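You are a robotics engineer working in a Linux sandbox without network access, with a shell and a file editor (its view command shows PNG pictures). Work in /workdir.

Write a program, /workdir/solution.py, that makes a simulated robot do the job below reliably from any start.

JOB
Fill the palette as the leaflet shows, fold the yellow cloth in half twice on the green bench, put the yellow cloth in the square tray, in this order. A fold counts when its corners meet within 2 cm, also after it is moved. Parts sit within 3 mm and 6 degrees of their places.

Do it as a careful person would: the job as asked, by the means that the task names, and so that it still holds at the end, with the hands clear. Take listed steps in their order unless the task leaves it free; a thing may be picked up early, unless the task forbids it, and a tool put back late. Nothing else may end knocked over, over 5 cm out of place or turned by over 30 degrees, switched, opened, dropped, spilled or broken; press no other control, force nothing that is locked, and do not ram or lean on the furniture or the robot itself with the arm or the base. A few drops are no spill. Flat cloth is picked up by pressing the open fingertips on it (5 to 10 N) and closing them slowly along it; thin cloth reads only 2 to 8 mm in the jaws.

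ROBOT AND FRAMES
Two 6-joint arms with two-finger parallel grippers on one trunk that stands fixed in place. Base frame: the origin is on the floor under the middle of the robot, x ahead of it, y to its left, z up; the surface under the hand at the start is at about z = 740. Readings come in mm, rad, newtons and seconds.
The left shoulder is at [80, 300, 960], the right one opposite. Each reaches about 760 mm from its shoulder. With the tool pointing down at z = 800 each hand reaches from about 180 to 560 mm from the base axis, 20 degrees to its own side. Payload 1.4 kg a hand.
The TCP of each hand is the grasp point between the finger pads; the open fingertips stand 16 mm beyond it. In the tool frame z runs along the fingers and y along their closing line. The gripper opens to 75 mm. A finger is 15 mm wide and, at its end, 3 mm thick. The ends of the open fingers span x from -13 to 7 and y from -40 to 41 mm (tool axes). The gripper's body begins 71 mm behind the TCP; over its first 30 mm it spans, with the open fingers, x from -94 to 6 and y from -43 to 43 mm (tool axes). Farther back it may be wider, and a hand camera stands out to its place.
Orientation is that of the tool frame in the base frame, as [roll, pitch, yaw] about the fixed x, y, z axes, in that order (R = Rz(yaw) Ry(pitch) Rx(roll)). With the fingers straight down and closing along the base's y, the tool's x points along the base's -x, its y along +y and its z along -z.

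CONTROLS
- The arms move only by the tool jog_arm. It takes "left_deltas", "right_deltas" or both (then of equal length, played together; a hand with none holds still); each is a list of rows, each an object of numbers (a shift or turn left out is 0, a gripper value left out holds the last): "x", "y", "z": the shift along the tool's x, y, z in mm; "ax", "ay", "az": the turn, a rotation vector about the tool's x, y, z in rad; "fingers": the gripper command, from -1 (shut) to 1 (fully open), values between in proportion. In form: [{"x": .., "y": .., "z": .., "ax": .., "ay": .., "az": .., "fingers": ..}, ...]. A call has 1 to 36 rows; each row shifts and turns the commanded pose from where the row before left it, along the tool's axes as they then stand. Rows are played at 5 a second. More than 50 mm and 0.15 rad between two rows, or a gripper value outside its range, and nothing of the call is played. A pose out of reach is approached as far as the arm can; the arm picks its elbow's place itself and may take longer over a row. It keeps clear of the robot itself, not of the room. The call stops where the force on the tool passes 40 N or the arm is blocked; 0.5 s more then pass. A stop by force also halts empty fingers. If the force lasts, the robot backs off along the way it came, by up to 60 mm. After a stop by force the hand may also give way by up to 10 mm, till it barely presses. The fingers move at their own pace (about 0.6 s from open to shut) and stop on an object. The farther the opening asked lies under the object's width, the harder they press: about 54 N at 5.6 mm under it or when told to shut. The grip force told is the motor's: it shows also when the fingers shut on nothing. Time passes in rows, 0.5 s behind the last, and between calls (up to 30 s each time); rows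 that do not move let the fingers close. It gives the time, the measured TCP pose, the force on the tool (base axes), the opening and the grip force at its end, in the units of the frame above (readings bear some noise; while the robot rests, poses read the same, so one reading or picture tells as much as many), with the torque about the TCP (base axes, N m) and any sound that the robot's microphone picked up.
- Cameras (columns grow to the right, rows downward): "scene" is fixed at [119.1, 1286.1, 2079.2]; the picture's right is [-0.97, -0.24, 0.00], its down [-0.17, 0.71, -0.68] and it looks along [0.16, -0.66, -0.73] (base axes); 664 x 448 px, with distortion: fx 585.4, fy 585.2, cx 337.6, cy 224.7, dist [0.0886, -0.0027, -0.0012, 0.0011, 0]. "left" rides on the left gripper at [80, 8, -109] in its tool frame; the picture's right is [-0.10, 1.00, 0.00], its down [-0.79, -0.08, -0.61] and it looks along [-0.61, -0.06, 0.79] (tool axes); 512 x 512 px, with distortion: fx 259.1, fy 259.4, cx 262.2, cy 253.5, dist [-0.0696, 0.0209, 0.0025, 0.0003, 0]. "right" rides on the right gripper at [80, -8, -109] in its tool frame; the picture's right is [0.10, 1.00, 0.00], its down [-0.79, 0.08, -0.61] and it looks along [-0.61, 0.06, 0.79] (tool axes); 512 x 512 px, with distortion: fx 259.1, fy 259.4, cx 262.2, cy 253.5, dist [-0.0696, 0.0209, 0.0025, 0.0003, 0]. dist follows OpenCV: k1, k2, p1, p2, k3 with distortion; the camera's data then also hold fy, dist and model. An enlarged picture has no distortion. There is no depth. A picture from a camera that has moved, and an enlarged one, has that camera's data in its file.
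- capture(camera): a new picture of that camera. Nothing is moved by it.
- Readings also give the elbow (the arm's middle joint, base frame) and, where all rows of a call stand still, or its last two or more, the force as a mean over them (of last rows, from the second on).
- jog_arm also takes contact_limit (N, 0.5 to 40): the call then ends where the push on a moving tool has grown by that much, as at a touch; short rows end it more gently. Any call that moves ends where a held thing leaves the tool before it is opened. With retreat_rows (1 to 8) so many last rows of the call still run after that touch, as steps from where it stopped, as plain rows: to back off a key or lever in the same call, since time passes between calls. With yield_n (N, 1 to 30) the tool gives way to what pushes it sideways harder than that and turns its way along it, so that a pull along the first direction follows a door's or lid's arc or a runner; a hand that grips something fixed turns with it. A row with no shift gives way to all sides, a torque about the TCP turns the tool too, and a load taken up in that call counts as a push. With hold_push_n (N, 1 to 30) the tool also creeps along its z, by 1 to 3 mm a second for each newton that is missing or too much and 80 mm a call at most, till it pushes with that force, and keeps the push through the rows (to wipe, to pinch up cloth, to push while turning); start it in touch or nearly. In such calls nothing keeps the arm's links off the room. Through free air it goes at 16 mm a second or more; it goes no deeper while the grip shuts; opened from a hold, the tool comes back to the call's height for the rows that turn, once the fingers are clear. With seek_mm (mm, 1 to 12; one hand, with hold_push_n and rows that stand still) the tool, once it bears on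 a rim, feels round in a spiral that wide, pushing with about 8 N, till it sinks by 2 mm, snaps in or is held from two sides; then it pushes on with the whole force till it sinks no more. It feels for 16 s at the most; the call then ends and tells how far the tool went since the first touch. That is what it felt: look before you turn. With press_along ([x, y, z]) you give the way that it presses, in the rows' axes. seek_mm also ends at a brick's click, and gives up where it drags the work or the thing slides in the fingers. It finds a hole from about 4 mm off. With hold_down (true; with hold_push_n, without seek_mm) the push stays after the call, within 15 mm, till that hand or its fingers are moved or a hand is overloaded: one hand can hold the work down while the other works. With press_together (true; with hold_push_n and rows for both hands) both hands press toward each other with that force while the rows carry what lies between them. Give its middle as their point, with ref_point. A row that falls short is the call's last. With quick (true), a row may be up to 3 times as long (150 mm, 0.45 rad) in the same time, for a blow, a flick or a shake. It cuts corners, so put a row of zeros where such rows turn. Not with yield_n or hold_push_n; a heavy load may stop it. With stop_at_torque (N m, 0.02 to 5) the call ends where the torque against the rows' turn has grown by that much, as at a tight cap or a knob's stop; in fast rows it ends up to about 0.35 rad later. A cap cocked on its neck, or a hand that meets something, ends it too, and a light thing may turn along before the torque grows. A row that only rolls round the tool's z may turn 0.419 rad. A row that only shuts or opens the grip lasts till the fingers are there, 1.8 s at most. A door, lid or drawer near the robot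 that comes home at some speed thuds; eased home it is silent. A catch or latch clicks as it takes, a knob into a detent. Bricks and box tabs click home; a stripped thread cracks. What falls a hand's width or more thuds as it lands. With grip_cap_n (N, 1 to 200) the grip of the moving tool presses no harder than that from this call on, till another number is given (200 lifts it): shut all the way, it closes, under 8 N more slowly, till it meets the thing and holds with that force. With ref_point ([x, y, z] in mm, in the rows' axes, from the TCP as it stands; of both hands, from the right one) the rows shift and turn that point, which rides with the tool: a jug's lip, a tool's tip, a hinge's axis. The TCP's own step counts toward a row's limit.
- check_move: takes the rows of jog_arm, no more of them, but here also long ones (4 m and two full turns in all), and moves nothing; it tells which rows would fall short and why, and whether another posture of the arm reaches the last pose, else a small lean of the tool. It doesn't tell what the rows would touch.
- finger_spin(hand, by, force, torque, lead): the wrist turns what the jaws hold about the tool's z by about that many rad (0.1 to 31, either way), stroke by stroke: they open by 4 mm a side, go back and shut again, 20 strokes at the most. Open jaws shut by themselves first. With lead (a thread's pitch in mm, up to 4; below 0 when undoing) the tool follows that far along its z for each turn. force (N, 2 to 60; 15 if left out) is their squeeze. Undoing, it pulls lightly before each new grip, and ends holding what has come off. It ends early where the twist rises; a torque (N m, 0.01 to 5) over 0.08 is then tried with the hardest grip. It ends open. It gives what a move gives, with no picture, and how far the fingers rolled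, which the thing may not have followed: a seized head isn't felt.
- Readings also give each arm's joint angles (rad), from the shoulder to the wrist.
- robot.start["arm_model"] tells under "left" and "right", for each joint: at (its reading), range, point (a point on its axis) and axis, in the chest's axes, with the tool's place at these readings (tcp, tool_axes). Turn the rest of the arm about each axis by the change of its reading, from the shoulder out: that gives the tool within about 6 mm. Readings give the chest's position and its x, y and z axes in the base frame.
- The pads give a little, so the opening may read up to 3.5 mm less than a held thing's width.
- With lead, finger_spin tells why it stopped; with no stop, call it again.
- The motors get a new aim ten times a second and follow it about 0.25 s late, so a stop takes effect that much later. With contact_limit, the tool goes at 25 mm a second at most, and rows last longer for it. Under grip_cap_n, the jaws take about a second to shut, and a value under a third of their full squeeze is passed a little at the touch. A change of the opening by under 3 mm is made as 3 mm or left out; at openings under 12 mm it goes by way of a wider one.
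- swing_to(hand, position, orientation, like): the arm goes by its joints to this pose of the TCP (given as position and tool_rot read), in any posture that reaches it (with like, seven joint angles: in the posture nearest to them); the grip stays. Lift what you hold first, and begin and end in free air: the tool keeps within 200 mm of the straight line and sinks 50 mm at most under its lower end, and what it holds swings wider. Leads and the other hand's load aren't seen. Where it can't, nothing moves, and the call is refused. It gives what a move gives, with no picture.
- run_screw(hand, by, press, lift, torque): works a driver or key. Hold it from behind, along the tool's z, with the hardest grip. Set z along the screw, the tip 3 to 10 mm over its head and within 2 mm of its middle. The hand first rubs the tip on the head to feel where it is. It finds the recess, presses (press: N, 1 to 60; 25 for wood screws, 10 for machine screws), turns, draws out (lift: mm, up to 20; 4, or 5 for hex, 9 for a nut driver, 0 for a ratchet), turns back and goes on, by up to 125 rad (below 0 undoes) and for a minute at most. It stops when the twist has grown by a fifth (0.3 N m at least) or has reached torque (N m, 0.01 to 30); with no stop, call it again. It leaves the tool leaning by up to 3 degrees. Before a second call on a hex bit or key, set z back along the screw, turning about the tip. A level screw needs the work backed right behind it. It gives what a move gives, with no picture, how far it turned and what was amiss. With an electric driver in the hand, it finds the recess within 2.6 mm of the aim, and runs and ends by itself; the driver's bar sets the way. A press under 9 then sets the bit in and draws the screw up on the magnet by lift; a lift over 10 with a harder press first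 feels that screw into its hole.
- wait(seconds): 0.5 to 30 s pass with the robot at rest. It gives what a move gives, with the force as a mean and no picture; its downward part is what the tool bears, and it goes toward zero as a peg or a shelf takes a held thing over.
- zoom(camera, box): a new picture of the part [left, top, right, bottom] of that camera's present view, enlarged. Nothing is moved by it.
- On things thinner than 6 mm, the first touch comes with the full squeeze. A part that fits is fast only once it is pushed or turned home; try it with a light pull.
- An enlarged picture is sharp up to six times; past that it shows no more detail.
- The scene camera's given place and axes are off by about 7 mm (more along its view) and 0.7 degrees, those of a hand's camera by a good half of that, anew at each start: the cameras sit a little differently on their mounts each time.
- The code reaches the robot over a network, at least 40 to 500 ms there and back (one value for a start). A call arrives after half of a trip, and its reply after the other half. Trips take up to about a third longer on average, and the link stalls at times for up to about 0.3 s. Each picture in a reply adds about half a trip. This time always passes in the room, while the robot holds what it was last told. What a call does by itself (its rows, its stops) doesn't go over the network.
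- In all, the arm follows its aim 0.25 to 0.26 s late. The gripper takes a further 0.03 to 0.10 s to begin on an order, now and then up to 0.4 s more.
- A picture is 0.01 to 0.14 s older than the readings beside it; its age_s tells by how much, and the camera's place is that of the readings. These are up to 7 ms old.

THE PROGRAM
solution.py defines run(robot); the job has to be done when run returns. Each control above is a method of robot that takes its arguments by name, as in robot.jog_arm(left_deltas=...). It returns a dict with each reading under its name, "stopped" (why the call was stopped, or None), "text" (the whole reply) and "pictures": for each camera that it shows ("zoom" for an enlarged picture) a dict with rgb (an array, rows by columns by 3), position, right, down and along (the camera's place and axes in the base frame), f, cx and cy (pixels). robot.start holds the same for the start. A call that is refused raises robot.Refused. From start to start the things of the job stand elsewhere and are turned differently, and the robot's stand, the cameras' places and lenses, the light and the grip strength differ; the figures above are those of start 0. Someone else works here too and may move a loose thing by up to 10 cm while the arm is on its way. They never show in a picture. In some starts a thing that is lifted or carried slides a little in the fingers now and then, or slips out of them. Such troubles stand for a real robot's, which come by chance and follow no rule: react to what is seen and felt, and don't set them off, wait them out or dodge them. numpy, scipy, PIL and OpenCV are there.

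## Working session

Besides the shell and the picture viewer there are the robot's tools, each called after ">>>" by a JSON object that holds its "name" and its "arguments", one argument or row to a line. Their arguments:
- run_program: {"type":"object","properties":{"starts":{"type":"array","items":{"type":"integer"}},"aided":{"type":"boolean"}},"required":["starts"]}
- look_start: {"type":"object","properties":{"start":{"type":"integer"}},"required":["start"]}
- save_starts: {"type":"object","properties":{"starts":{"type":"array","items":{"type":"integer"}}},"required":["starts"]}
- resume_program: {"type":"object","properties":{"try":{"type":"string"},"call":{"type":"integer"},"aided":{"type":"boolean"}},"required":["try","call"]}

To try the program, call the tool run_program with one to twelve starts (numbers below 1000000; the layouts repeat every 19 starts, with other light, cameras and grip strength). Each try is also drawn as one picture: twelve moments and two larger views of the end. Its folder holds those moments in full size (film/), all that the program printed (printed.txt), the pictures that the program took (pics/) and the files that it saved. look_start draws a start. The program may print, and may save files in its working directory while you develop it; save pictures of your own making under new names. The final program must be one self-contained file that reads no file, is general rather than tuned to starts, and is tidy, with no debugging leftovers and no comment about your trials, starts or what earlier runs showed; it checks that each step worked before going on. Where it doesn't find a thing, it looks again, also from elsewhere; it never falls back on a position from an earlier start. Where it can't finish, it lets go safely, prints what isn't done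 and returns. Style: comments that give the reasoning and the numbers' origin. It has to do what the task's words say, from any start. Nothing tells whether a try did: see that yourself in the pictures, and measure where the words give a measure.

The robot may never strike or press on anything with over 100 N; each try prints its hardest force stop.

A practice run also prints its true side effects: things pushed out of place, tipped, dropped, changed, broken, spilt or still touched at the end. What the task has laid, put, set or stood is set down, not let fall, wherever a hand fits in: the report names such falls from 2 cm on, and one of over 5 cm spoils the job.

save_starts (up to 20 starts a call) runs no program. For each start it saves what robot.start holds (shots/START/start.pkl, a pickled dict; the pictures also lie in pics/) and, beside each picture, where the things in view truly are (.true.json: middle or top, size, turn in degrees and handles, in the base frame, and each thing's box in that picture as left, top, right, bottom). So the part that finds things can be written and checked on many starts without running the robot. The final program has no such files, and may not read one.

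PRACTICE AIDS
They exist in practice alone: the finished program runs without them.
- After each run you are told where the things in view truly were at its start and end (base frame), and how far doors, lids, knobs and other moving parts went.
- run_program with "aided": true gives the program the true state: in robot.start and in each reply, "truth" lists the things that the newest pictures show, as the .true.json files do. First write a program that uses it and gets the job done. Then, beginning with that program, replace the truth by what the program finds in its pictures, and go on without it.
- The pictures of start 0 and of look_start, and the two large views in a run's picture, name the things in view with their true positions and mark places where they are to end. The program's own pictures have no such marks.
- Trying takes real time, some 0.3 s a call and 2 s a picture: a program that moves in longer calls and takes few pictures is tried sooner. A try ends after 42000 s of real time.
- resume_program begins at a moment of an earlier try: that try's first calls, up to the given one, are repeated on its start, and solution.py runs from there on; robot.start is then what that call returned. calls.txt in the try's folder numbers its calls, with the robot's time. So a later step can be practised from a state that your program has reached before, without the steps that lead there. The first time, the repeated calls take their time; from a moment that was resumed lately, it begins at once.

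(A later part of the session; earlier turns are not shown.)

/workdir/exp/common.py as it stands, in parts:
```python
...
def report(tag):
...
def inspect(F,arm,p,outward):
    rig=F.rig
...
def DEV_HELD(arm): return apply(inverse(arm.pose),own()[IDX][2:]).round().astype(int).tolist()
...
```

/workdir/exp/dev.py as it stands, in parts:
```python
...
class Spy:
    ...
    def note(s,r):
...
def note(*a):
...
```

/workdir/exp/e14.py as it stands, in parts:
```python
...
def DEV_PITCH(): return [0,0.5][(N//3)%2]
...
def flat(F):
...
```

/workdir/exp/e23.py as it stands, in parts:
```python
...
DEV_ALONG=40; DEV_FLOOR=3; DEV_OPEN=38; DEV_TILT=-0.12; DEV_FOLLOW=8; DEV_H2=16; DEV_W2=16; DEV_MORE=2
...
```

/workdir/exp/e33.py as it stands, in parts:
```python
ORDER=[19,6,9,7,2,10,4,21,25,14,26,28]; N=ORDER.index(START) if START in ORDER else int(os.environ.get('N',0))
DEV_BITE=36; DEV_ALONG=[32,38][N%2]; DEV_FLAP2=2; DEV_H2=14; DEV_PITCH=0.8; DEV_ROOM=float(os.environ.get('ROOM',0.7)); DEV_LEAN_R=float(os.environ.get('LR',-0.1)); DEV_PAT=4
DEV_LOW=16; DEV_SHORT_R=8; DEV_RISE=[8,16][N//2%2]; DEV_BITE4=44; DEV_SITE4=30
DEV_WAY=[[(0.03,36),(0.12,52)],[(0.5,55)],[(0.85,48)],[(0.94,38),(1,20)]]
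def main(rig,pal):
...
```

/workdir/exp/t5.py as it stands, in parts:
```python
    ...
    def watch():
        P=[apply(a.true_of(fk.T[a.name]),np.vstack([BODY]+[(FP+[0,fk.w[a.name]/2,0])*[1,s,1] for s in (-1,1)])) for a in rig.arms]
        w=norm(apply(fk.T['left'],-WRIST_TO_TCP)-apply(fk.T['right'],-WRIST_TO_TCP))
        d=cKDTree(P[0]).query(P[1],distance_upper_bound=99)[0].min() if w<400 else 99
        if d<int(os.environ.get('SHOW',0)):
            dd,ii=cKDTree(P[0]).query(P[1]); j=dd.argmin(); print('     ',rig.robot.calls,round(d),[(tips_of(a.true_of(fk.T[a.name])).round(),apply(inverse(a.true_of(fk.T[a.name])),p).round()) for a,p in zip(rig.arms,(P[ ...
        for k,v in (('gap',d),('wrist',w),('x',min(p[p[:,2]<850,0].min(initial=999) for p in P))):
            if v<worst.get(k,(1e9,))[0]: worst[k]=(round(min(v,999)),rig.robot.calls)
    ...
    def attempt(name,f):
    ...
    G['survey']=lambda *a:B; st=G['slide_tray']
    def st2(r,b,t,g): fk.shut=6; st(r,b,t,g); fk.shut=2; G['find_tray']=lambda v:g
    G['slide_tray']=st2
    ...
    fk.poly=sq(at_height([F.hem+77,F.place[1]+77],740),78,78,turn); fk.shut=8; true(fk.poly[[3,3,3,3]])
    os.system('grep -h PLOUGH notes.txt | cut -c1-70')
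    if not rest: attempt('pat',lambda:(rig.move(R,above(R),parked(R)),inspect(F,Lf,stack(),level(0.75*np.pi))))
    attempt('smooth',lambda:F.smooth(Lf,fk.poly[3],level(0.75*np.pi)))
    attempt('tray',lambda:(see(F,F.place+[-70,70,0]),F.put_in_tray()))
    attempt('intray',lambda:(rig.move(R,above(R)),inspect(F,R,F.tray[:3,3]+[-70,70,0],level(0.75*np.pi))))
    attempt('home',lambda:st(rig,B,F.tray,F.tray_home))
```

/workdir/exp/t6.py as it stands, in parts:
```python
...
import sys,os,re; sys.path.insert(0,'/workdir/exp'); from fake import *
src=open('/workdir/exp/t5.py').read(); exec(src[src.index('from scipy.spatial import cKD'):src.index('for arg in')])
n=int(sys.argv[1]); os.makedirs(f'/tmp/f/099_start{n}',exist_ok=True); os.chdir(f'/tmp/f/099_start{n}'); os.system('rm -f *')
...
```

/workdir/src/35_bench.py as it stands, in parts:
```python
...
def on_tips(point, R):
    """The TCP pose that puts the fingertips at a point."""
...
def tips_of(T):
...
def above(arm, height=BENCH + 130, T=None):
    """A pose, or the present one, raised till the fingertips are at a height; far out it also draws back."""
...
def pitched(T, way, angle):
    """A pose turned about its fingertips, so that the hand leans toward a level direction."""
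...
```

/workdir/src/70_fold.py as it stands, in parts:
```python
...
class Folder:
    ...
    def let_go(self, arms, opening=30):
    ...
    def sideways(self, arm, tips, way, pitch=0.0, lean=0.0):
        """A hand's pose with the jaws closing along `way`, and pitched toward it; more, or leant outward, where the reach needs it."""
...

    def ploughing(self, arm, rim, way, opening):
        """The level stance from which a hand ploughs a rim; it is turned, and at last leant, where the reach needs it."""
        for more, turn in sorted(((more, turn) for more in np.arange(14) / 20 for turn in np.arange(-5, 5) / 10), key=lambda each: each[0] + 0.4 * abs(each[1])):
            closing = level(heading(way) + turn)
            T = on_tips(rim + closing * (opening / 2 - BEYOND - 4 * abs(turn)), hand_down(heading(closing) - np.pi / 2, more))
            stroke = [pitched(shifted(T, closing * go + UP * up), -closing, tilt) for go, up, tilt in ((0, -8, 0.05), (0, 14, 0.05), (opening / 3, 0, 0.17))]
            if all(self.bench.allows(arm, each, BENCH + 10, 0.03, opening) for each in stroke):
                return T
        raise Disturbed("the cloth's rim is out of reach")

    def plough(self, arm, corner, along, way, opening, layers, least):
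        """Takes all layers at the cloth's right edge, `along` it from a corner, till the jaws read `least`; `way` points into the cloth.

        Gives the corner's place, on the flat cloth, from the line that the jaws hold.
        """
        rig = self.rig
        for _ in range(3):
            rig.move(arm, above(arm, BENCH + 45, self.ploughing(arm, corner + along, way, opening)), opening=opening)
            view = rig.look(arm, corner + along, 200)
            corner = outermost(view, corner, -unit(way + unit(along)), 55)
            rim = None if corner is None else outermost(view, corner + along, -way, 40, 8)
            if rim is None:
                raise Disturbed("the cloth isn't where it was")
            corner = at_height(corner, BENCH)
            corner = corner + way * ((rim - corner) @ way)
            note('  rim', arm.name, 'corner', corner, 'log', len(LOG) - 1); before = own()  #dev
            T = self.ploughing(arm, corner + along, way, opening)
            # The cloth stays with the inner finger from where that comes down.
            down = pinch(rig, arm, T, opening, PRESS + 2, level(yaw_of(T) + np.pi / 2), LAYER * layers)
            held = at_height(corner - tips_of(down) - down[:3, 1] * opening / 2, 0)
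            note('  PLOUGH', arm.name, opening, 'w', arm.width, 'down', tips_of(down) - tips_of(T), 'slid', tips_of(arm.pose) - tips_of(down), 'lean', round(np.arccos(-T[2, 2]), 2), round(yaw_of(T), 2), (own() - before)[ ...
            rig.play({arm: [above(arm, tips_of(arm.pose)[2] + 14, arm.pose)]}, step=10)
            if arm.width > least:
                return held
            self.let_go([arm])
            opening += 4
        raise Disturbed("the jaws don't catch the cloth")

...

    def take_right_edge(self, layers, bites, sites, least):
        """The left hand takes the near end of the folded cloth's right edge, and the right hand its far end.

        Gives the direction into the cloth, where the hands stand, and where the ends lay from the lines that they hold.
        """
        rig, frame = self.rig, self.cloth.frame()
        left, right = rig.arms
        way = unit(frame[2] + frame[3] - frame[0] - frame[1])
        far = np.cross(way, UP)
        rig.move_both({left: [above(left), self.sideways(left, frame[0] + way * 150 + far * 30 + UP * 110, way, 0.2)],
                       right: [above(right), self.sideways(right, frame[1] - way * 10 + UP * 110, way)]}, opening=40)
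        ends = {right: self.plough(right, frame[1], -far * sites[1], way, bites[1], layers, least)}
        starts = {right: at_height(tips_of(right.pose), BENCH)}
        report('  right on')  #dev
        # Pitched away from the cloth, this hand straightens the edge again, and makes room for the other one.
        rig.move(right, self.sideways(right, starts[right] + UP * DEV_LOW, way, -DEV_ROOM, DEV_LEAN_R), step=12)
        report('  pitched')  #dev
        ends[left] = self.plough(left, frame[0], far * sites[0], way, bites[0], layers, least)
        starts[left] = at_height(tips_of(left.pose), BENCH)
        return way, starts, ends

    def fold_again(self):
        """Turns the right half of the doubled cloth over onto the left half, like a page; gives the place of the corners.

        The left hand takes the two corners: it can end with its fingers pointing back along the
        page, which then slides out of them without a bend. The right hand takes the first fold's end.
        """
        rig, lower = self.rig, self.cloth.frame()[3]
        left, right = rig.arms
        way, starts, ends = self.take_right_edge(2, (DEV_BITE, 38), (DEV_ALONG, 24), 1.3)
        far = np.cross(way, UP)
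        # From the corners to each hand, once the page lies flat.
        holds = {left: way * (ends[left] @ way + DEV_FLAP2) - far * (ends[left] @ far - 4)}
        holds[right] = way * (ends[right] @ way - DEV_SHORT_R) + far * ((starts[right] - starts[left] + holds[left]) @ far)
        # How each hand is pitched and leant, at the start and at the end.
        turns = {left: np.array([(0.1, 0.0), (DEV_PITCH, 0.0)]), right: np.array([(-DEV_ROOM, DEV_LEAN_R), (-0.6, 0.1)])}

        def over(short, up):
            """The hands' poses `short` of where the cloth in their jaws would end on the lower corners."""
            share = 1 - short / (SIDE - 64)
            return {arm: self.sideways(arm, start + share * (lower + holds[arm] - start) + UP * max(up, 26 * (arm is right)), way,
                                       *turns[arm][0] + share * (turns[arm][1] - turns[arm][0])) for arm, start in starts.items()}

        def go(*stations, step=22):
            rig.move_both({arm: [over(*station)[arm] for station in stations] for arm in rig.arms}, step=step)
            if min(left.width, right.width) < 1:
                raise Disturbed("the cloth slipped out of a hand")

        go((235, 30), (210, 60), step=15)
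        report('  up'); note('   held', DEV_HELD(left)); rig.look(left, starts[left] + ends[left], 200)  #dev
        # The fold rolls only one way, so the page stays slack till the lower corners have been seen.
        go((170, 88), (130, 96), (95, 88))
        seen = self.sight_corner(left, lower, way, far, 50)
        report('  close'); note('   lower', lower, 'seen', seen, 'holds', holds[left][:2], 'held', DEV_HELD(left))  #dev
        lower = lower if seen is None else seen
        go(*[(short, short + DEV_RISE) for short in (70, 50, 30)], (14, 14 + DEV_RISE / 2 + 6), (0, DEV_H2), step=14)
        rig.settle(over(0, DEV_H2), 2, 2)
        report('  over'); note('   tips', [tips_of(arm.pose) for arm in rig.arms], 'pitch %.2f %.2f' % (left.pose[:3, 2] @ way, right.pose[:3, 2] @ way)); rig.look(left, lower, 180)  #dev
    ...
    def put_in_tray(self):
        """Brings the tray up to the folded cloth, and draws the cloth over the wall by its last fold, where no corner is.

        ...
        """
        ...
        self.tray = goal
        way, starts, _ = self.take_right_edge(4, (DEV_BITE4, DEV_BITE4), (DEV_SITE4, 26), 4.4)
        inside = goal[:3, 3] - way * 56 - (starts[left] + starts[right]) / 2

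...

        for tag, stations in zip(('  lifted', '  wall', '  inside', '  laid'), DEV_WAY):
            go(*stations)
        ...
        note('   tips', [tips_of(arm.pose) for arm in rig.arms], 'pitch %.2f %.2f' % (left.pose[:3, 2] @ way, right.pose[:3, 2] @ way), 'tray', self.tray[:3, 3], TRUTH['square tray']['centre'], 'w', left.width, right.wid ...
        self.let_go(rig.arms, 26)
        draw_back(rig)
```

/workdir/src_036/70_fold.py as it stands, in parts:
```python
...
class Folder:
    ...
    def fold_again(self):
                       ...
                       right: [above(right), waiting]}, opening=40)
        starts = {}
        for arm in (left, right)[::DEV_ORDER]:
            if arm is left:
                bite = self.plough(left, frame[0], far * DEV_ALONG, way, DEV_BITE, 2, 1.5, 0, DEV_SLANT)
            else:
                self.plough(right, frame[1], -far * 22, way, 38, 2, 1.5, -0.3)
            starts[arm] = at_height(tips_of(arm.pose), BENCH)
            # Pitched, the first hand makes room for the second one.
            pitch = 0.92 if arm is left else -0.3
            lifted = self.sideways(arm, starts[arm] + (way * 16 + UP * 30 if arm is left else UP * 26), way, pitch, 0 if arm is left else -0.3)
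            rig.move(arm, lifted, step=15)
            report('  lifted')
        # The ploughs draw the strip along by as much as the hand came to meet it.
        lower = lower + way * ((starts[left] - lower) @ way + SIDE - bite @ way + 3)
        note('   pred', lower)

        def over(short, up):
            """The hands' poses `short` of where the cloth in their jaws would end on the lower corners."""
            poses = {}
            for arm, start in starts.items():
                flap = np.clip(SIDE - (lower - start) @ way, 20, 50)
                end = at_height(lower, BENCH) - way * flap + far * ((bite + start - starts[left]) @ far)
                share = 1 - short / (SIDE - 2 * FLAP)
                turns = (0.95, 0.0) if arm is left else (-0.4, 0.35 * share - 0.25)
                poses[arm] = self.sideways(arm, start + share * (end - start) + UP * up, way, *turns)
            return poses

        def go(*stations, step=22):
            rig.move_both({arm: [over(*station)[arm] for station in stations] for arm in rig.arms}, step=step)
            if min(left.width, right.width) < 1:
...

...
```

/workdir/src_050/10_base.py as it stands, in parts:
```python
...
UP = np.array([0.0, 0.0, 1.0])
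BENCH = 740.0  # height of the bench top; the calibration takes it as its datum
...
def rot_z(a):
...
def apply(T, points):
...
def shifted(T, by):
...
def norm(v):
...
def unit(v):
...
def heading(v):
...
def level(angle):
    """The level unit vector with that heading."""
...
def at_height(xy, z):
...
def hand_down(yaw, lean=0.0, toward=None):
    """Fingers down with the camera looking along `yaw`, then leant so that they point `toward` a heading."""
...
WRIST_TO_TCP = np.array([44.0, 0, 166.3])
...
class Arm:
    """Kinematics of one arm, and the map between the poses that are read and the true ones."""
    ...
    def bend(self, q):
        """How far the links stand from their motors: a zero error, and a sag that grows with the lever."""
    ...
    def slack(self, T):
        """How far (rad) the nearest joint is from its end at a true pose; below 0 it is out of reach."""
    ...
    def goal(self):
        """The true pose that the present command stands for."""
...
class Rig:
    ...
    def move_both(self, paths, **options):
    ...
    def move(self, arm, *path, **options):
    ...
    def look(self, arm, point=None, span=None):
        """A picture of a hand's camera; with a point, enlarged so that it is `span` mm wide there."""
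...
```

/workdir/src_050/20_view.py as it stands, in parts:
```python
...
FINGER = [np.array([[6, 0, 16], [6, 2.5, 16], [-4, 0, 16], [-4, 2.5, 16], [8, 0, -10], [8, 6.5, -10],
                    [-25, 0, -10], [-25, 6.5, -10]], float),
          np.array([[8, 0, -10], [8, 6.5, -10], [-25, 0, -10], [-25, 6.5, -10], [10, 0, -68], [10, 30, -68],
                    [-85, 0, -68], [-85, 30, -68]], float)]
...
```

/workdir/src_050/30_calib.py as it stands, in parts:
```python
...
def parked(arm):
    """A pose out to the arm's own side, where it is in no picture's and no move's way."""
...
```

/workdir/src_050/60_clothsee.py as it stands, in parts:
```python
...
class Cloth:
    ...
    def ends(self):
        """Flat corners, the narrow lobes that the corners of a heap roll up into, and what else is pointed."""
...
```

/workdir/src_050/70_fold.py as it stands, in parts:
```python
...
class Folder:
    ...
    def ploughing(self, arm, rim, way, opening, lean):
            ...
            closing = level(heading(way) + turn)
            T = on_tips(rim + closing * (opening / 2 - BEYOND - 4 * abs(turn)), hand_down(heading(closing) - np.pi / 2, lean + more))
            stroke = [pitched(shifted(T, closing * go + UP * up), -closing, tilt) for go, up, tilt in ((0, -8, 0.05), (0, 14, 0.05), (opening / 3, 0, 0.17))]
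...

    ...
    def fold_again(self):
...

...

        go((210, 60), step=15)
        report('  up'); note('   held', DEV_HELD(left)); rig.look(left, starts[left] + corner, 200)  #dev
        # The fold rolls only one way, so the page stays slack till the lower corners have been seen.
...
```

```bash
cd /workdir && python3 - <<'E'
p='src/70_fold.py'; s=open(p).read()
a=s.index("    def take_right_edge("); b=s.index("        # How each hand is pitched and leant")
s=s[:a]+'''    def fold_again(self):
        """Turns the right half of the doubled cloth over onto the left half, like a page; gives the place of the corners.

        The left hand takes the two corners: it can end with its fingers pointing back along the
        page, which then slides out of them without a bend. The right hand takes the first fold's end.
        """
        rig, frame = self.rig, self.cloth.frame()
        left, right = rig.arms
        way, lower = unit(frame[2] + frame[3] - frame[0] - frame[1]), frame[3]
        far = np.cross(way, UP)
        rig.move_both({left: [above(left), self.sideways(left, frame[0] + way * 60 + far * 30 + UP * 110, way)],
                       right: [above(right), self.sideways(right, frame[1] - way * 130 + UP * 110, way, 0, -0.3)]}, opening=40)
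        corner = self.plough(left, frame[0], far * DEV_ALONG, way, DEV_BITE, 2, 1.5)
        starts = {left: at_height(tips_of(left.pose), BENCH)}
        rig.move(left, self.sideways(left, starts[left] + way * 8 + UP * 28, way, 0.15), step=12)
        report('  lifted'); note('   held', DEV_HELD(left)); rig.look(left, starts[left] + corner * 0.6, 130)  #dev
        # Pitched to the left, this hand makes room for the other one. It draws the fold's end along a little.
        rig.move(left, self.sideways(left, starts[left] + way * 22 + UP * 32, way, 0.65, 0.1), step=12)
        self.plough(right, frame[1] + (way - far) * 20, -far * 20, way, 38, 2, 1.2, lean=-0.2)
        starts[right] = at_height(tips_of(right.pose), BENCH)
        # From the corners to each hand, once the page lies flat.
        holds = {left: way * (corner @ way + DEV_FLAP2) - far * (corner @ far - 4), right: far * DEV_SPAN - way * DEV_SHORT_R}
'''+s[b:]
s=s.replace("""        turns = {left: np.array([(0.1, 0.0), (DEV_PITCH, 0.0)]), right: np.array([(-DEV_ROOM, DEV_LEAN_R), (-0.6, 0.1)])}
""","""        turns = {left: np.array([(0.65, 0.1), (DEV_PITCH, 0.0)]), right: np.array([(-0.3, -0.2), (-0.6, 0.1)])}
""")
s=s.replace("""        go((235, 30), (210, 60), step=15)
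        report('  up'); note('   held', DEV_HELD(left)); rig.look(left, starts[left] + ends[left], 200)  #dev""","""        go((210, 60), step=15)
        report('  up'); note('   held', DEV_HELD(left))  #dev""")
s=s.replace("def plough(self, arm, corner, along, way, opening, layers, least):","def plough(self, arm, corner, along, way, opening, layers, least, **stance):")
s=s.replace("self.ploughing(arm, corner + along, way, opening)","self.ploughing(arm, corner + along, way, opening, **stance)")
s=s.replace("def ploughing(self, arm, rim, way, opening):","def ploughing(self, arm, rim, way, opening, lean=0.0, yaw=0.0):").replace("hand_down(heading(closing) - np.pi / 2, more))","hand_down(heading(closing) - np.pi / 2, lean + more))")
s=s.replace("closing = level(heading(way) + turn)\n","closing = level(heading(way) + yaw + turn)\n").replace("4 * abs(turn))","4 * abs(yaw + turn))")
s=s.replace("-unit(way + unit(along)), 55)","-unit(way + unit(along)), 65)")
a=s.index("        way, starts, _ = self.take_right_edge(4"); b=s.index("        for tag, stations in zip(('  lifted'")
s=s[:a]+'''        far = np.cross(way, UP)
        rig.move_both({left: [self.sideways(left, frame[1] + way * 150 + UP * 110, way, 0.2)],
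                       right: [self.sideways(right, frame[0] + far * 30 + UP * 110, way)]}, opening=40)
        self.plough(right, frame[0], far * DEV_SITE4, way, DEV_BITE4, 4, 4.4)
        starts = {right: at_height(tips_of(right.pose), BENCH)}
        report('  right on')  #dev
        # Pitched away from the cloth, this hand makes room for the other one.
        rig.move(right, self.sideways(right, starts[right] - way * 8 + UP * 24, way, -DEV_ROOM, DEV_LEAN_R), step=12)
        report('  pitched')  #dev
        self.plough(left, frame[1], -far * 26, way, DEV_BITE4, 4, 4.4, lean=DEV_LEAN_L, yaw=DEV_YAW_L)
        starts[left] = at_height(tips_of(left.pose), BENCH)
        inside = at_height(goal[:3, 3] - way * 56 - (starts[left] + starts[right]) / 2, 0)

        def go(*stations):
            rig.move_both({right: [self.sideways(right, starts[right] + share * inside + UP * up, way, -DEV_ROOM, DEV_LEAN_R) for share, up in stations],
                           left: [self.sideways(left, starts[left] + share * inside + UP * up, way, 0.2 + 0.3 * share) for share, up in stations]}, step=18)

'''+s[b:]
s=s.replace("        self.let_go(rig.arms, 26)\n","        self.let_go(rig.arms, 26)\n")
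open(p,'w').write(s)
p='exp/e33.py'; s=open(p).read()
s=s.replace("DEV_ROOM=float(os.environ.get('ROOM',0.7)); DEV_LEAN_R=float(os.environ.get('LR',-0.1))","DEV_ROOM=float(os.environ.get('ROOM',0.8)); DEV_LEAN_R=float(os.environ.get('LR',0.15)); DEV_LEAN_L=float(os.environ.get('LL',-0.1)); DEV_YAW_L=float(os.environ.get('YL',-0.3))")
s=s.replace("DEV_LOW=16; DEV_SHORT_R=8;","DEV_SPAN=125; DEV_SHORT_R=48;").replace("(0.94,38),(1,20)","(0.94,40),(1,26)")
open(p,'w').write(s)
p='exp/t5.py'; s=open(p).read()
s=s.replace("attempt('home',lambda:st(rig,B,F.tray,F.tray_home))","fk.shut=6; attempt('home',lambda:st(rig,B,F.tray,F.tray_home))")
s=s.replace("def st2(r,b,t,g): fk.shut=6; st(r,b,t,g); fk.shut=2;","def st2(r,b,t,g): o=fk.shut; fk.shut=6; st(r,b,t,g); fk.shut=o;")
s=s.replace("        if d<int(os.environ.get('SHOW',0)):\n","        if d<int(os.environ.get('SHOW',0)) and d<worst.get('gap',(99,))[0]-1 and os.environ.get('V'):\n")
s=s.replace("    os.system('grep -h PLOUGH notes.txt | cut -c1-70')\n","").replace("    attempt('intray'","    sys.stdout.flush(); os.system(\"grep -h PLOUGH notes.txt | sed 's/.*PLOUGH \\(.\\).*lean \\([^[]*\\).*/\\\\1 \\\\2/' | tr '\\\\n' ' '; echo\")\n    attempt('intray'")
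s=s.replace("(rig.move(R,above(R)),inspect(F,R,F.tray[:3,3]+[-70,70,0],level(0.75*np.pi)))","(rig.move(R,parked(R)),inspect(F,Lf,F.tray[:3,3]+[-70,70,0],level(0.75*np.pi)),rig.move(Lf,above(Lf),parked(Lf)))")
open(p,'w').write(s)
E
./mk.sh exp/common.py exp/e33.py; python3 exp/t5.py 044:6:49 044:4:-29 044:14:65 044:9:60:0.1 044:10:49:-0.1 2>&1 | cut -c1-160 | grep -v -e room -e smooth -e home -e '^[0-9]'
```

```text
names ok
/workdir/exp/t5.py:79: SyntaxWarning: invalid escape sequence '\('
  sys.stdout.flush(); os.system("grep -h PLOUGH notes.txt | sed 's/.*PLOUGH \(.\).*lean \([^[]*\).*/\\1 \\2/' | tr '\\n' ' '; echo")
   fold2 ok 60 {'gap': (1, 38), 'wrist': (194, 36), 'x': (210, 30)}
   tray ok 74 {'gap': (1, 89), 'wrist': (166, 89), 'x': (187, 99)}
l 0.0 0.0  r 0.2 0.0  r 0.0 0.0  l 0.1 -0.3  
   intray ok 14 {'gap': (99, 103), 'wrist': (512, 110), 'x': (242, 107)}
   fold2 ok 62 {'gap': (0, 38), 'wrist': (175, 36), 'x': (172, 24)}
   tray ok 76 {'wrist': (145, 89), 'x': (186, 99), 'gap': (0, 89)}
l 0.35 -0.4  r 0.2 0.0  r 0.0 0.0  l 0.0 -0.3  
   intray ok 16 {'gap': (99, 103), 'wrist': (424, 110), 'x': (238, 107)}
   fold2 ok 59 {'gap': (1, 38), 'wrist': (179, 36), 'x': (210, 30)}
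   tray ok 73 {'gap': (0, 89), 'wrist': (164, 89), 'x': (186, 99)}
l 0.0 0.0  r 0.2 0.0  r 0.0 0.0  l 0.1 -0.3  
   intray ok 13 {'gap': (99, 103), 'wrist': (516, 110), 'x': (243, 107)}
   fold2 ok 58 {'gap': (2, 39), 'wrist': (203, 33), 'x': (193, 48)}
   tray ok 73 {'gap': (0, 88), 'wrist': (163, 89), 'x': (209, 83)}
l 0.0 0.1  r 0.2 0.1  r 0.0 0.1  l 0.1 -0.2  
   intray ok 13 {'gap': (99, 103), 'wrist': (526, 110), 'x': (256, 107)}
   fold2 ok 58 {'gap': (2, 39), 'wrist': (192, 36), 'x': (204, 22)}
   tray Disturbed('a point is out of reach') [('put_in_tray', 2340), ('go', 2336), ('sideways', 2186)]
l 0.0 -0.1  r 0.2 -0.1  r 0.0 -0.1  l 0.1 -0.4  
   intray ok 15 {'gap': (66, 97), 'wrist': (279, 97), 'x': (155, 97)}
```

```bash
cd /workdir && grep -n "WRIST_TO_TCP =" src/*.py; grep -n "def slack" -A 16 src/10_base.py; cat > exp/gap.py <<'E'
exec(open('exp/off.py').read())
from scipy.spatial import cKDTree, ConvexHull
import itertools
def surf(P,n=7):
    P=np.array(P,float); out=[]
    for t in ConvexHull(P).simplices:
        a,b,c=P[t]; m=int(max(np.linalg.norm(a-b),np.linalg.norm(a-c),np.linalg.norm(c-b))/n)+2
        out+=[a+(b-a)*i/m+(c-a)*j/m for i in range(m+1) for j in range(m+1-i)]
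    return np.unique(np.round(np.array(out)/4)*4,axis=0)
box=lambda x,y,z:list(itertools.product(x,y,z))
BODY=np.vstack([surf(box((-94,10),(-43,43),(-68,-101))),surf(box((-95,10),(-52,52),(-101,-170))),surf(box((10,100),(-30,30),(-92,-135))),surf(box((-95,5),(-45,45),(-170,-280)))]); FP=np.vstack([surf(f) for f in FINGER])
def pts(T,w): return apply(T,np.vstack([BODY]+[(FP+[0,w/2,0])*[1,s,1] for s in (-1,1)]))
def gap(A,B,wa=0,wb=0): return round(cKDTree(pts(A,wa)).query(pts(B,wb),distance_upper_bound=60)[0].min().clip(0,60)), round(norm(apply(A,-WRIST_TO_TCP)-apply(B,-WRIST_TO_TCP)))
Lf,R=Arm('left',_st),Arm('right',_st)
Y=np.array([0,1.,0])
def side(p,pitch,lean,yaw=0): return pitched(on_tips(np.array(p,float),hand_down(yaw,lean)),level(yaw+np.pi/2),pitch)
E
cat > /tmp/g.py <<'E'
exec(open('exp/gap.py').read())
for rim in (50,):
  for sp in (104,116):
    for pr,lr,b in ((0.8,0.15,8),(1.0,0.15,8),(0.8,0.35,8),(0.8,0.15,25),(0.9,0.25,20),(0.6,0.4,20)):
        A=side([310,rim+38-b,764],-pr,lr); o=[]
        for yl,ll in ((0,0),(0,-0.25),(-0.3,-0.1),(-0.3,-0.25),(-0.5,-0.2)):
            B=side([310+sp,rim+16,740],-0.09,ll,yl); o.append((*gap(A,B,0,44),round(Lf.slack(B),2)))
        print(sp,pr,lr,b,'low',round(pts(A,0)[:len(BODY),2].min()-740),'x',round(pts(A,0)[:,0].min()),[tuple(float(x) for x in t) for t in o])
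E
python3 /tmp/g.py
```

```text
src/10_base.py:101:WRIST_TO_TCP = np.array([44.0, 0, 166.3])
190:    def slack(self, T):
191-        """How far (rad) the nearest joint is from its end at a true pose; below 0 it is out of reach."""
192-        q = self.joints(shifted(T, -self.offset))
193-        both = np.array([q, q - self.bend(q)])  # the links have their stops, the motors their ranges
194-        # Near the straight arm, the elbow turns about three times as fast as the other joints.
195-        return min((both - JOINT_LOW).min(), (JOINT_HIGH - both).min(), (q[2] - JOINT_LOW[2]) / 3)
196-
197-    def within_reach(self, T):
198-        """A waypoint in free air, or the nearest that the joints allow."""
199-        if self.slack(T) > 0.02:
200-            return T
201-        q = np.clip(self.joints(shifted(T, -self.offset)), JOINT_LOW + 0.12, JOINT_HIGH - 0.12)
202-        return shifted(self.forward(q), self.offset)
203-
204-    @property
205-    def pose(self):
206-        return self.true_of(self.read)
104 0.8 0.15 8 low 50 x 189 [(1.0, 170.0, 0.26), (1.0, 205.0, 0.06), (1.0, 168.0, 0.19), (1.0, 185.0, 0.0), (1.0, 165.0, 0.09)]
104 1.0 0.15 8 low 31 x 189 [(1.0, 191.0, 0.26), (3.0, 221.0, 0.06), (6.0, 187.0, 0.19), (7.0, 200.0, 0.0), (6.0, 181.0, 0.09)]
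104 0.8 0.35 8 low 46 x 165 [(1.0, 200.0, 0.26), (1.0, 238.0, 0.06), (3.0, 200.0, 0.19), (4.0, 220.0, 0.0), (7.0, 200.0, 0.09)]
104 0.8 0.15 25 low 50 x 189 [(1.0, 181.0, 0.26), (0.0, 214.0, 0.06), (4.0, 177.0, 0.19), (4.0, 193.0, 0.0), (5.0, 173.0, 0.09)]
104 0.9 0.25 20 low 39 x 176 [(2.0, 202.0, 0.26), (6.0, 235.0, 0.06), (17.0, 199.0, 0.19), (17.0, 215.0, 0.0), (15.0, 195.0, 0.09)]
104 0.6 0.4 20 low 56 x 160 [(1.0, 198.0, 0.26), (1.0, 239.0, 0.06), (1.0, 201.0, 0.19), (1.0, 223.0, 0.0), (2.0, 203.0, 0.09)]
116 0.8 0.15 8 low 50 x 189 [(1.0, 179.0, 0.23), (0.0, 215.0, -0.21), (0.0, 178.0, 0.15), (1.0, 196.0, -0.21), (1.0, 176.0, 0.02)]
116 1.0 0.15 8 low 31 x 189 [(1.0, 200.0, 0.23), (4.0, 231.0, -0.21), (10.0, 196.0, 0.15), (10.0, 210.0, -0.21), (12.0, 191.0, 0.02)]
116 0.8 0.35 8 low 46 x 165 [(1.0, 211.0, 0.23), (1.0, 248.0, -0.21), (6.0, 211.0, 0.15), (6.0, 231.0, -0.21), (13.0, 211.0, 0.02)]
116 0.8 0.15 25 low 50 x 189 [(1.0, 190.0, 0.23), (2.0, 224.0, -0.21), (7.0, 187.0, 0.15), (7.0, 204.0, -0.21), (10.0, 184.0, 0.02)]
116 0.9 0.25 20 low 39 x 176 [(2.0, 211.0, 0.23), (7.0, 245.0, -0.21), (20.0, 209.0, 0.15), (20.0, 225.0, -0.21), (24.0, 205.0, 0.02)]
116 0.6 0.4 20 low 56 x 160 [(1.0, 209.0, 0.23), (1.0, 250.0, -0.21), (1.0, 212.0, 0.15), (2.0, 235.0, -0.21), (7.0, 215.0, 0.02)]
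```

```bash
cd /workdir && cat > /tmp/g.py <<'E'
exec(open('exp/gap.py').read())
rim=50; sp=108
for yr,pr,lr,b in ((-0.35,0.7,0.15,8),(-0.35,0.8,0.25,8),(-0.35,0.9,0.25,8),(-0.6,0.7,0.15,8),(-0.6,0.8,0.25,8),(-0.6,0.6,0.35,8)):
        A=side([310,rim+38-b,764],-pr,lr,yr); o=[]
        for yl,ll in ((0,0),(0,-0.15),(-0.3,0),(-0.3,-0.15),(-0.5,-0.15)):
            B=side([310+sp,rim+16,740],-0.09,ll,yl); o.append(gap(A,B,0,44))
        print(yr,pr,lr,b,'low',round(pts(A,0)[:len(BODY),2].min()-740),'x',round(pts(A,0)[:,0].min()),round(R.slack(A),2),round(R.slack(shifted(A,[0,-230,30])),2),o)
E
python3 /tmp/g.py
```

```text
-0.35 0.7 0.15 8 low 58 x 158 0.6 0.36 [(0, 199), (1, 224), (2, 188), (1, 209), (13, 197)]
-0.35 0.8 0.25 8 low 48 x 147 0.64 0.21 [(1, 224), (2, 248), (9, 212), (13, 233), (28, 221)]
-0.35 0.9 0.25 8 low 39 x 145 0.62 0.17 [(2, 235), (5, 258), (19, 223), (23, 242), (38, 230)]
-0.6 0.7 0.15 8 low 58 x 146 0.5 0.22 [(1, 222), (1, 247), (2, 211), (8, 233), (22, 222)]
-0.6 0.8 0.25 8 low 48 x 114 0.46 0.08 [(2, 245), (10, 270), (14, 235), (21, 257), (33, 246)]
-0.6 0.6 0.35 8 low 62 x 115 0.41 0.18 [(1, 234), (1, 260), (1, 225), (5, 250), (16, 240)]
```

```bash
cd /workdir && cat > /tmp/g.py <<'E'
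exec(open('exp/gap.py').read())
rim=50; x0=295
for yr,pr,lr,b in ((0,0.9,0.1,10),(0,0.9,0.1,20),(0,1.0,0.1,10),(0,1.0,0.1,20),(-0.2,0.9,0.05,12),(-0.2,1.0,0.0,12)):
        A=side([x0,rim+38-b,768],-pr,lr,yr); o=[]
        for yl,ll,sp in ((-0.3,-0.15,108),(-0.45,0,108),(-0.45,-0.15,108),(-0.45,-0.25,108),(-0.6,-0.15,108),(-0.6,-0.25,108)):
            B=side([x0+sp,rim+14,740],-0.09,ll,yl); o.append(gap(A,B,0,44)+(round(float(Lf.slack(B)),2),))
        print(yr,pr,lr,b,'low',round(pts(A,0)[:len(BODY),2].min()-740),'x',round(pts(A,0)[:,0].min()),round(R.slack(shifted(A,[0,-230,30])),2),o)
print('drag')
for y in (0,-150,-235):
  for pr,pl,ll,yl in ((0.9,0.3,0,-0.45),(0.7,0.5,0,-0.45),(0.7,0.5,0,0),(0.6,0.7,0,0),(0.6,0.7,0.3,0),(0.5,1.0,0.2,0),(0.6,0.7,0.4,-0.45),(0.6,0.4,0.7,-0.45),(0.6,0.4,0.9,-0.45)):
    A=side([x0,y-10,780],-pr,0.1); B=side([x0+118,y,780],pl,ll,yl); print(y,pr,pl,ll,yl,gap(A,B),round(Lf.slack(B),2),round(pts(B,0)[:len(BODY),2].min()-740),end=' | ')
  print()
E
python3 /tmp/g.py
```

```text
0 0.9 0.1 10 low 45 x 181 0.59 [(0, 176, 0.17), (1, 155, 0.28), (1, 166, 0.17), (1, 175, 0.07), (0, 156, 0.18), (1, 163, 0.08)]
0 0.9 0.1 20 low 45 x 181 0.61 [(4, 182, 0.17), (1, 162, 0.28), (3, 172, 0.17), (3, 180, 0.07), (1, 161, 0.18), (4, 168, 0.08)]
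0 1.0 0.1 10 low 36 x 181 0.53 [(3, 185, 0.17), (0, 166, 0.28), (3, 175, 0.17), (3, 183, 0.07), (1, 165, 0.18), (5, 171, 0.08)]
0 1.0 0.1 20 low 36 x 181 0.53 [(12, 191, 0.17), (0, 173, 0.28), (3, 181, 0.17), (12, 188, 0.07), (1, 171, 0.18), (4, 176, 0.08)]
-0.2 0.9 0.05 12 low 45 x 164 0.46 [(11, 196, 0.17), (2, 174, 0.28), (10, 186, 0.17), (12, 196, 0.07), (2, 176, 0.18), (11, 184, 0.08)]
-0.2 1.0 0.0 12 low 36 x 169 0.52 [(14, 199, 0.17), (2, 179, 0.28), (6, 189, 0.17), (16, 197, 0.07), (1, 179, 0.18), (8, 184, 0.08)]
drag
0 0.9 0.3 0 -0.45 (46, 248) 0.18 107 | 0 0.7 0.5 0 -0.45 (48, 255) 0.2 93 | 0 0.7 0.5 0 0 (45, 257) 0.35 93 | 0 0.6 0.7 0 0 (53, 270) 0.4 76 | 0 0.6 0.7 0.3 0 (45, 249) 0.53 71 | 0 0.5 1.0 0.2 0 (60, 282) 0.53 47 | 0 0.6 0.7 0.4 -0.45 (57, 263) 0.46 66 | 0 0.6 0.4 0.7 -0.45 (32, 215) 0.57 45 | 0 0.6 0.4 0.9 -0.45 (37, 218) 0.63 18 | 
-150 0.9 0.3 0 -0.45 (46, 248) -0.21 107 | -150 0.7 0.5 0 -0.45 (48, 255) -0.21 93 | -150 0.7 0.5 0 0 (45, 257) 0.12 93 | -150 0.6 0.7 0 0 (53, 270) 0.23 76 | -150 0.6 0.7 0.3 0 (45, 249) 0.37 71 | -150 0.5 1.0 0.2 0 (60, 282) 0.41 47 | -150 0.6 0.7 0.4 -0.45 (57, 263) 0.3 66 | -150 0.6 0.4 0.7 -0.45 (32, 215) 0.39 45 | -150 0.6 0.4 0.9 -0.45 (37, 218) 0.46 18 | 
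-235 0.9 0.3 0 -0.45 (46, 248) -0.21 107 | -235 0.7 0.5 0 -0.45 (48, 255) -0.21 93 | -235 0.7 0.5 0 0 (45, 257) -0.21 93 | -235 0.6 0.7 0 0 (53, 270) -0.21 76 | -235 0.6 0.7 0.3 0 (45, 249) 0.22 71 | -235 0.5 1.0 0.2 0 (60, 282) 0.29 47 | -235 0.6 0.7 0.4 -0.45 (57, 263) 0.12 66 | -235 0.6 0.4 0.7 -0.45 (32, 215) 0.23 45 | -235 0.6 0.4 0.9 -0.45 (37, 218) 0.31 18 | 
```

```bash
cd /workdir && cat > /tmp/g.py <<'E'
exec(open('exp/gap.py').read())
rim=50; x0=295; sp=108
for yl,pl,ll,b in ((0,0.5,0,5),(0,0.6,-0.15,5),(0,0.7,-0.15,10),(-0.3,0.3,-0.1,0),(-0.3,0.45,-0.1,0),(-0.3,0.45,-0.2,5),(-0.3,0.6,-0.1,5),(-0.5,0.3,-0.1,0),(-0.5,0.45,-0.1,0)):
        B=side([x0+sp,rim+38+b,760],pl,ll,yl); o=[]
        for yr,lr in ((0,0),(0,0.12),(-0.25,0),(-0.25,0.12)):
            A=side([x0,rim+16,740],-0.09,lr,yr); o.append(gap(A,B,44,0)+gap(shifted(A,[0,22,0]),B,0,0))
        print(yl,pl,ll,b,round(float(Lf.slack(B)),2),o)
E
python3 /tmp/g.py
```

```text
0 0.5 0 5 0.43 [(4, 170, 1, 153), (10, 185, 1, 170), (11, 181, 1, 165), (11, 192, 1, 177)]
0 0.6 -0.15 5 0.37 [(15, 196, 2, 181), (24, 213, 2, 199), (25, 208, 11, 192), (34, 220, 13, 206)]
0 0.7 -0.15 10 0.38 [(21, 211, 14, 195), (34, 227, 18, 212), (35, 223, 19, 206), (42, 234, 28, 219)]
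-0.3 0.3 -0.1 0 0.29 [(1, 155, 1, 147), (1, 175, 1, 168), (3, 165, 0, 156), (11, 182, 0, 174)]
-0.3 0.45 -0.1 0 0.29 [(5, 173, 1, 162), (10, 192, 1, 183), (7, 184, 6, 172), (20, 199, 7, 189)]
-0.3 0.45 -0.2 5 0.23 [(11, 185, 1, 176), (17, 205, 1, 196), (14, 195, 11, 185), (28, 212, 14, 203)]
-0.3 0.6 -0.1 5 0.29 [(16, 195, 5, 182), (28, 213, 11, 202), (24, 206, 10, 193), (34, 220, 23, 208)]
-0.5 0.3 -0.1 0 0.25 [(0, 153, 1, 147), (1, 174, 1, 169), (1, 162, 1, 155), (12, 180, 1, 174)]
-0.5 0.45 -0.1 0 0.24 [(9, 173, 1, 164), (16, 193, 1, 185), (6, 182, 8, 173), (19, 200, 12, 192)]
```

```bash
cd /workdir && python3 - <<'E'
p='src/70_fold.py'; s=open(p).read()
a=s.index("        rig.move_both({left: [self.sideways(left, frame[1] + way * 150"); b=s.index("        for tag, stations in zip(('  lifted'")
s=s[:a]+'''        starts = {}
        if DEV_RIGHT_FIRST:
            rig.move_both({left: [self.sideways(left, frame[1] + way * 150 + UP * 110, way, 0.2)],
                           right: [self.sideways(right, frame[0] + far * 30 + UP * 110, way)]}, opening=40)
            self.plough(right, frame[0], far * 26, way, DEV_BITE4, 4, 4.4, yaw=-0.2)
            starts[right] = at_height(tips_of(right.pose), BENCH)
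            report('  first on')  #dev
            rig.move(right, self.sideways(right, starts[right] - way * 14 + UP * 28, rot_z(-0.2) @ way, -0.95, 0.03), step=12)
            report('  pitched')  #dev
            self.plough(left, frame[1], -far * 28, way, DEV_BITE4, 4, 4.4, lean=-0.17, yaw=-0.3)
            starts[left] = at_height(tips_of(left.pose), BENCH)
        else:
            rig.move_both({left: [self.sideways(left, frame[1] - far * 30 + UP * 110, way)],
                           right: [self.sideways(right, frame[0] - way * 160 + UP * 110, way, 0, 0.15)]}, opening=40)
            self.plough(left, frame[1], -far * 24, way, DEV_BITE4, 4, 4.4)
            starts[left] = at_height(tips_of(left.pose), BENCH)
            report('  first on')  #dev
            # Pitched to the left, this hand makes room for the other one.
            rig.move(left, self.sideways(left, starts[left] + way * 8 + UP * 22, way, 0.7, -0.15), step=12)
            report('  pitched')  #dev
            self.plough(right, frame[0], far * 26, way, DEV_BITE4, 4, 4.4, lean=0.1, yaw=-0.15)
            starts[right] = at_height(tips_of(right.pose), BENCH)
        inside = at_height(goal[:3, 3] - way * 56 - (starts[left] + starts[right]) / 2, 0)

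        def go(*stations):
            rig.move_both({right: [self.sideways(right, starts[right] + share * inside + UP * up, way, -0.7 + 0.2 * share, 0.05) for share, up in stations],
                           left: [self.sideways(left, starts[left] + share * inside + UP * up, way, 0.35 + 0.2 * share, -0.1 + 0.2 * share) for share, up in stations]}, step=18)

'''+s[b:]
s=s.replace("starts[left] + way * 22 + UP * 32, way, 0.65, 0.1)","starts[left] + way * 30 + UP * 34, way, 0.68, 0.1)").replace("[(0.65, 0.1), (DEV_PITCH, 0.0)]","[(0.68, 0.1), (DEV_PITCH, 0.0)]")
open(p,'w').write(s)
p='exp/e33.py'; s=open(p).read()
s=s.replace("DEV_SPAN=125;","DEV_RIGHT_FIRST=N%3==0 if 'RF' not in os.environ else int(os.environ['RF']); DEV_SPAN=128;")
open(p,'w').write(s)
p='exp/t5.py'; s=open(p).read()
s=s.replace('os.system("grep -h PLOUGH notes.txt | sed','os.system(r"grep -h PLOUGH notes.txt | sed').replace("\\\\1 \\\\2","\\1 \\2").replace("'\\\\n'","'\\n'")
open(p,'w').write(s)
E
./mk.sh exp/common.py exp/e33.py; for rf in 0 1; do RF=$rf V=1 SHOW=6 python3 exp/t5.py 044:6:49 044:4:-29 044:9:60:0.1 044:10:49:-0.1 2>&1 | cut -c1-200 | grep -v -e room -e smooth -e home -e '^[0-9]' -e intray; done
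```

```text
names ok
      38 4 [(array([322., -42., 787.]), array([-96., -44., -68.])), (array([401., -38., 776.]), array([  8.,  44., -84.]))]
      38 1 [(array([322., -41., 794.]), array([-96., -44., -68.])), (array([402., -30., 788.]), array([  8.,  44., -80.]))]
   fold2 ok 60 {'gap': (1, 38), 'wrist': (204, 36), 'x': (210, 30)}
   tray ok 75 {'gap': (10, 100), 'wrist': (213, 100), 'x': (196, 88)}
l 0.0 0.0  r 0.2 0.0  l 0.0 0.0  r 0.1 -0.15  
      34 4 [(array([ 328., -126.,  774.]), array([-96., -44., -68.])), (array([ 400., -151.,  744.]), array([   8.,   52., -112.]))]
      37 1 [(array([ 328., -126.,  774.]), array([-96., -40., -68.])), (array([ 400., -130.,  746.]), array([   8.,   52., -104.]))]
   fold2 ok 62 {'gap': (1, 38), 'wrist': (184, 36), 'x': (172, 24)}
   tray ok 78 {'wrist': (188, 100), 'x': (196, 88), 'gap': (8, 100)}
l 0.35 -0.4  r 0.2 0.0  l 0.0 0.0  r 0.1 -0.15  
      39 2 [(array([324., -19., 809.]), array([-96., -44., -68.])), (array([409.,   4., 809.]), array([  8.,  44., -72.]))]
   fold2 ok 58 {'gap': (2, 39), 'wrist': (212, 33), 'x': (193, 48)}
   tray ok 74 {'gap': (11, 100), 'wrist': (210, 99), 'x': (205, 89)}
l 0.0 0.1  r 0.2 0.1  l 0.0 0.1  r 0.1 -0.05  
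      38 3 [(array([310., -36., 793.]), array([-96., -44., -68.])), (array([394., -34., 788.]), array([  8.,  44., -80.]))]
      39 2 [(array([313., -21., 809.]), array([-96., -44., -68.])), (array([397., -16., 809.]), array([  8.,  44., -72.]))]
   fold2 ok 58 {'gap': (2, 39), 'wrist': (202, 36), 'x': (204, 22)}
   tray ok 74 {'wrist': (214, 100), 'x': (174, 99), 'gap': (11, 100)}
l 0.0 -0.1  r 0.2 -0.1  l 0.0 -0.1  r 0.1 -0.25  
      38 4 [(array([322., -42., 787.]), array([-96., -44., -68.])), (array([401., -38., 776.]), array([  8.,  44., -84.]))]
      38 1 [(array([322., -41., 794.]), array([-96., -44., -68.])), (array([402., -30., 788.]), array([  8.,  44., -80.]))]
   fold2 ok 60 {'gap': (1, 38), 'wrist': (204, 36), 'x': (210, 30)}
      86 5 [(array([416.,  62., 768.]), array([  8., -54., -68.])), (array([319.,  72., 768.]), array([-96.,  40., -68.]))]
   tray ok 73 {'gap': (5, 86), 'wrist': (194, 89), 'x': (189, 83)}
l 0.0 0.0  r 0.2 0.0  r 0.0 -0.2  l 0.17 -0.3  
      34 4 [(array([ 328., -126.,  774.]), array([-96., -44., -68.])), (array([ 400., -151.,  744.]), array([   8.,   52., -112.]))]
      37 1 [(array([ 328., -126.,  774.]), array([-96., -40., -68.])), (array([ 400., -130.,  746.]), array([   8.,   52., -104.]))]
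   fold2 ok 62 {'gap': (1, 38), 'wrist': (184, 36), 'x': (172, 24)}
      86 2 [(array([415., -15., 768.]), array([  4., -54., -68.])), (array([318.,  -7., 768.]), array([-96.,  40., -68.]))]
   tray ok 76 {'wrist': (172, 89), 'x': (189, 90), 'gap': (2, 89)}
l 0.35 -0.4  r 0.2 0.0  r 0.0 -0.2  l 0.02 -0.2  
      39 2 [(array([324., -19., 809.]), array([-96., -44., -68.])), (array([409.,   4., 809.]), array([  8.,  44., -72.]))]
   fold2 ok 58 {'gap': (2, 39), 'wrist': (212, 33), 'x': (193, 48)}
   tray ok 73 {'gap': (8, 86), 'wrist': (192, 89), 'x': (206, 90)}
l 0.0 0.1  r 0.2 0.1  r 0.0 -0.1  l 0.17 -0.2  
      38 3 [(array([310., -36., 793.]), array([-96., -44., -68.])), (array([394., -34., 788.]), array([  8.,  44., -80.]))]
      39 2 [(array([313., -21., 809.]), array([-96., -44., -68.])), (array([397., -16., 809.]), array([  8.,  44., -72.]))]
   fold2 ok 58 {'gap': (2, 39), 'wrist': (202, 36), 'x': (204, 22)}
      86 5 [(array([408.,  57., 767.]), array([  8., -54., -68.])), (array([313.,  74., 768.]), array([-96.,  40., -68.]))]
   tray ok 73 {'wrist': (199, 89), 'x': (171, 99), 'gap': (5, 86)}
l 0.0 -0.1  r 0.2 -0.1  r 0.0 -0.3  l 0.17 -0.4  
```

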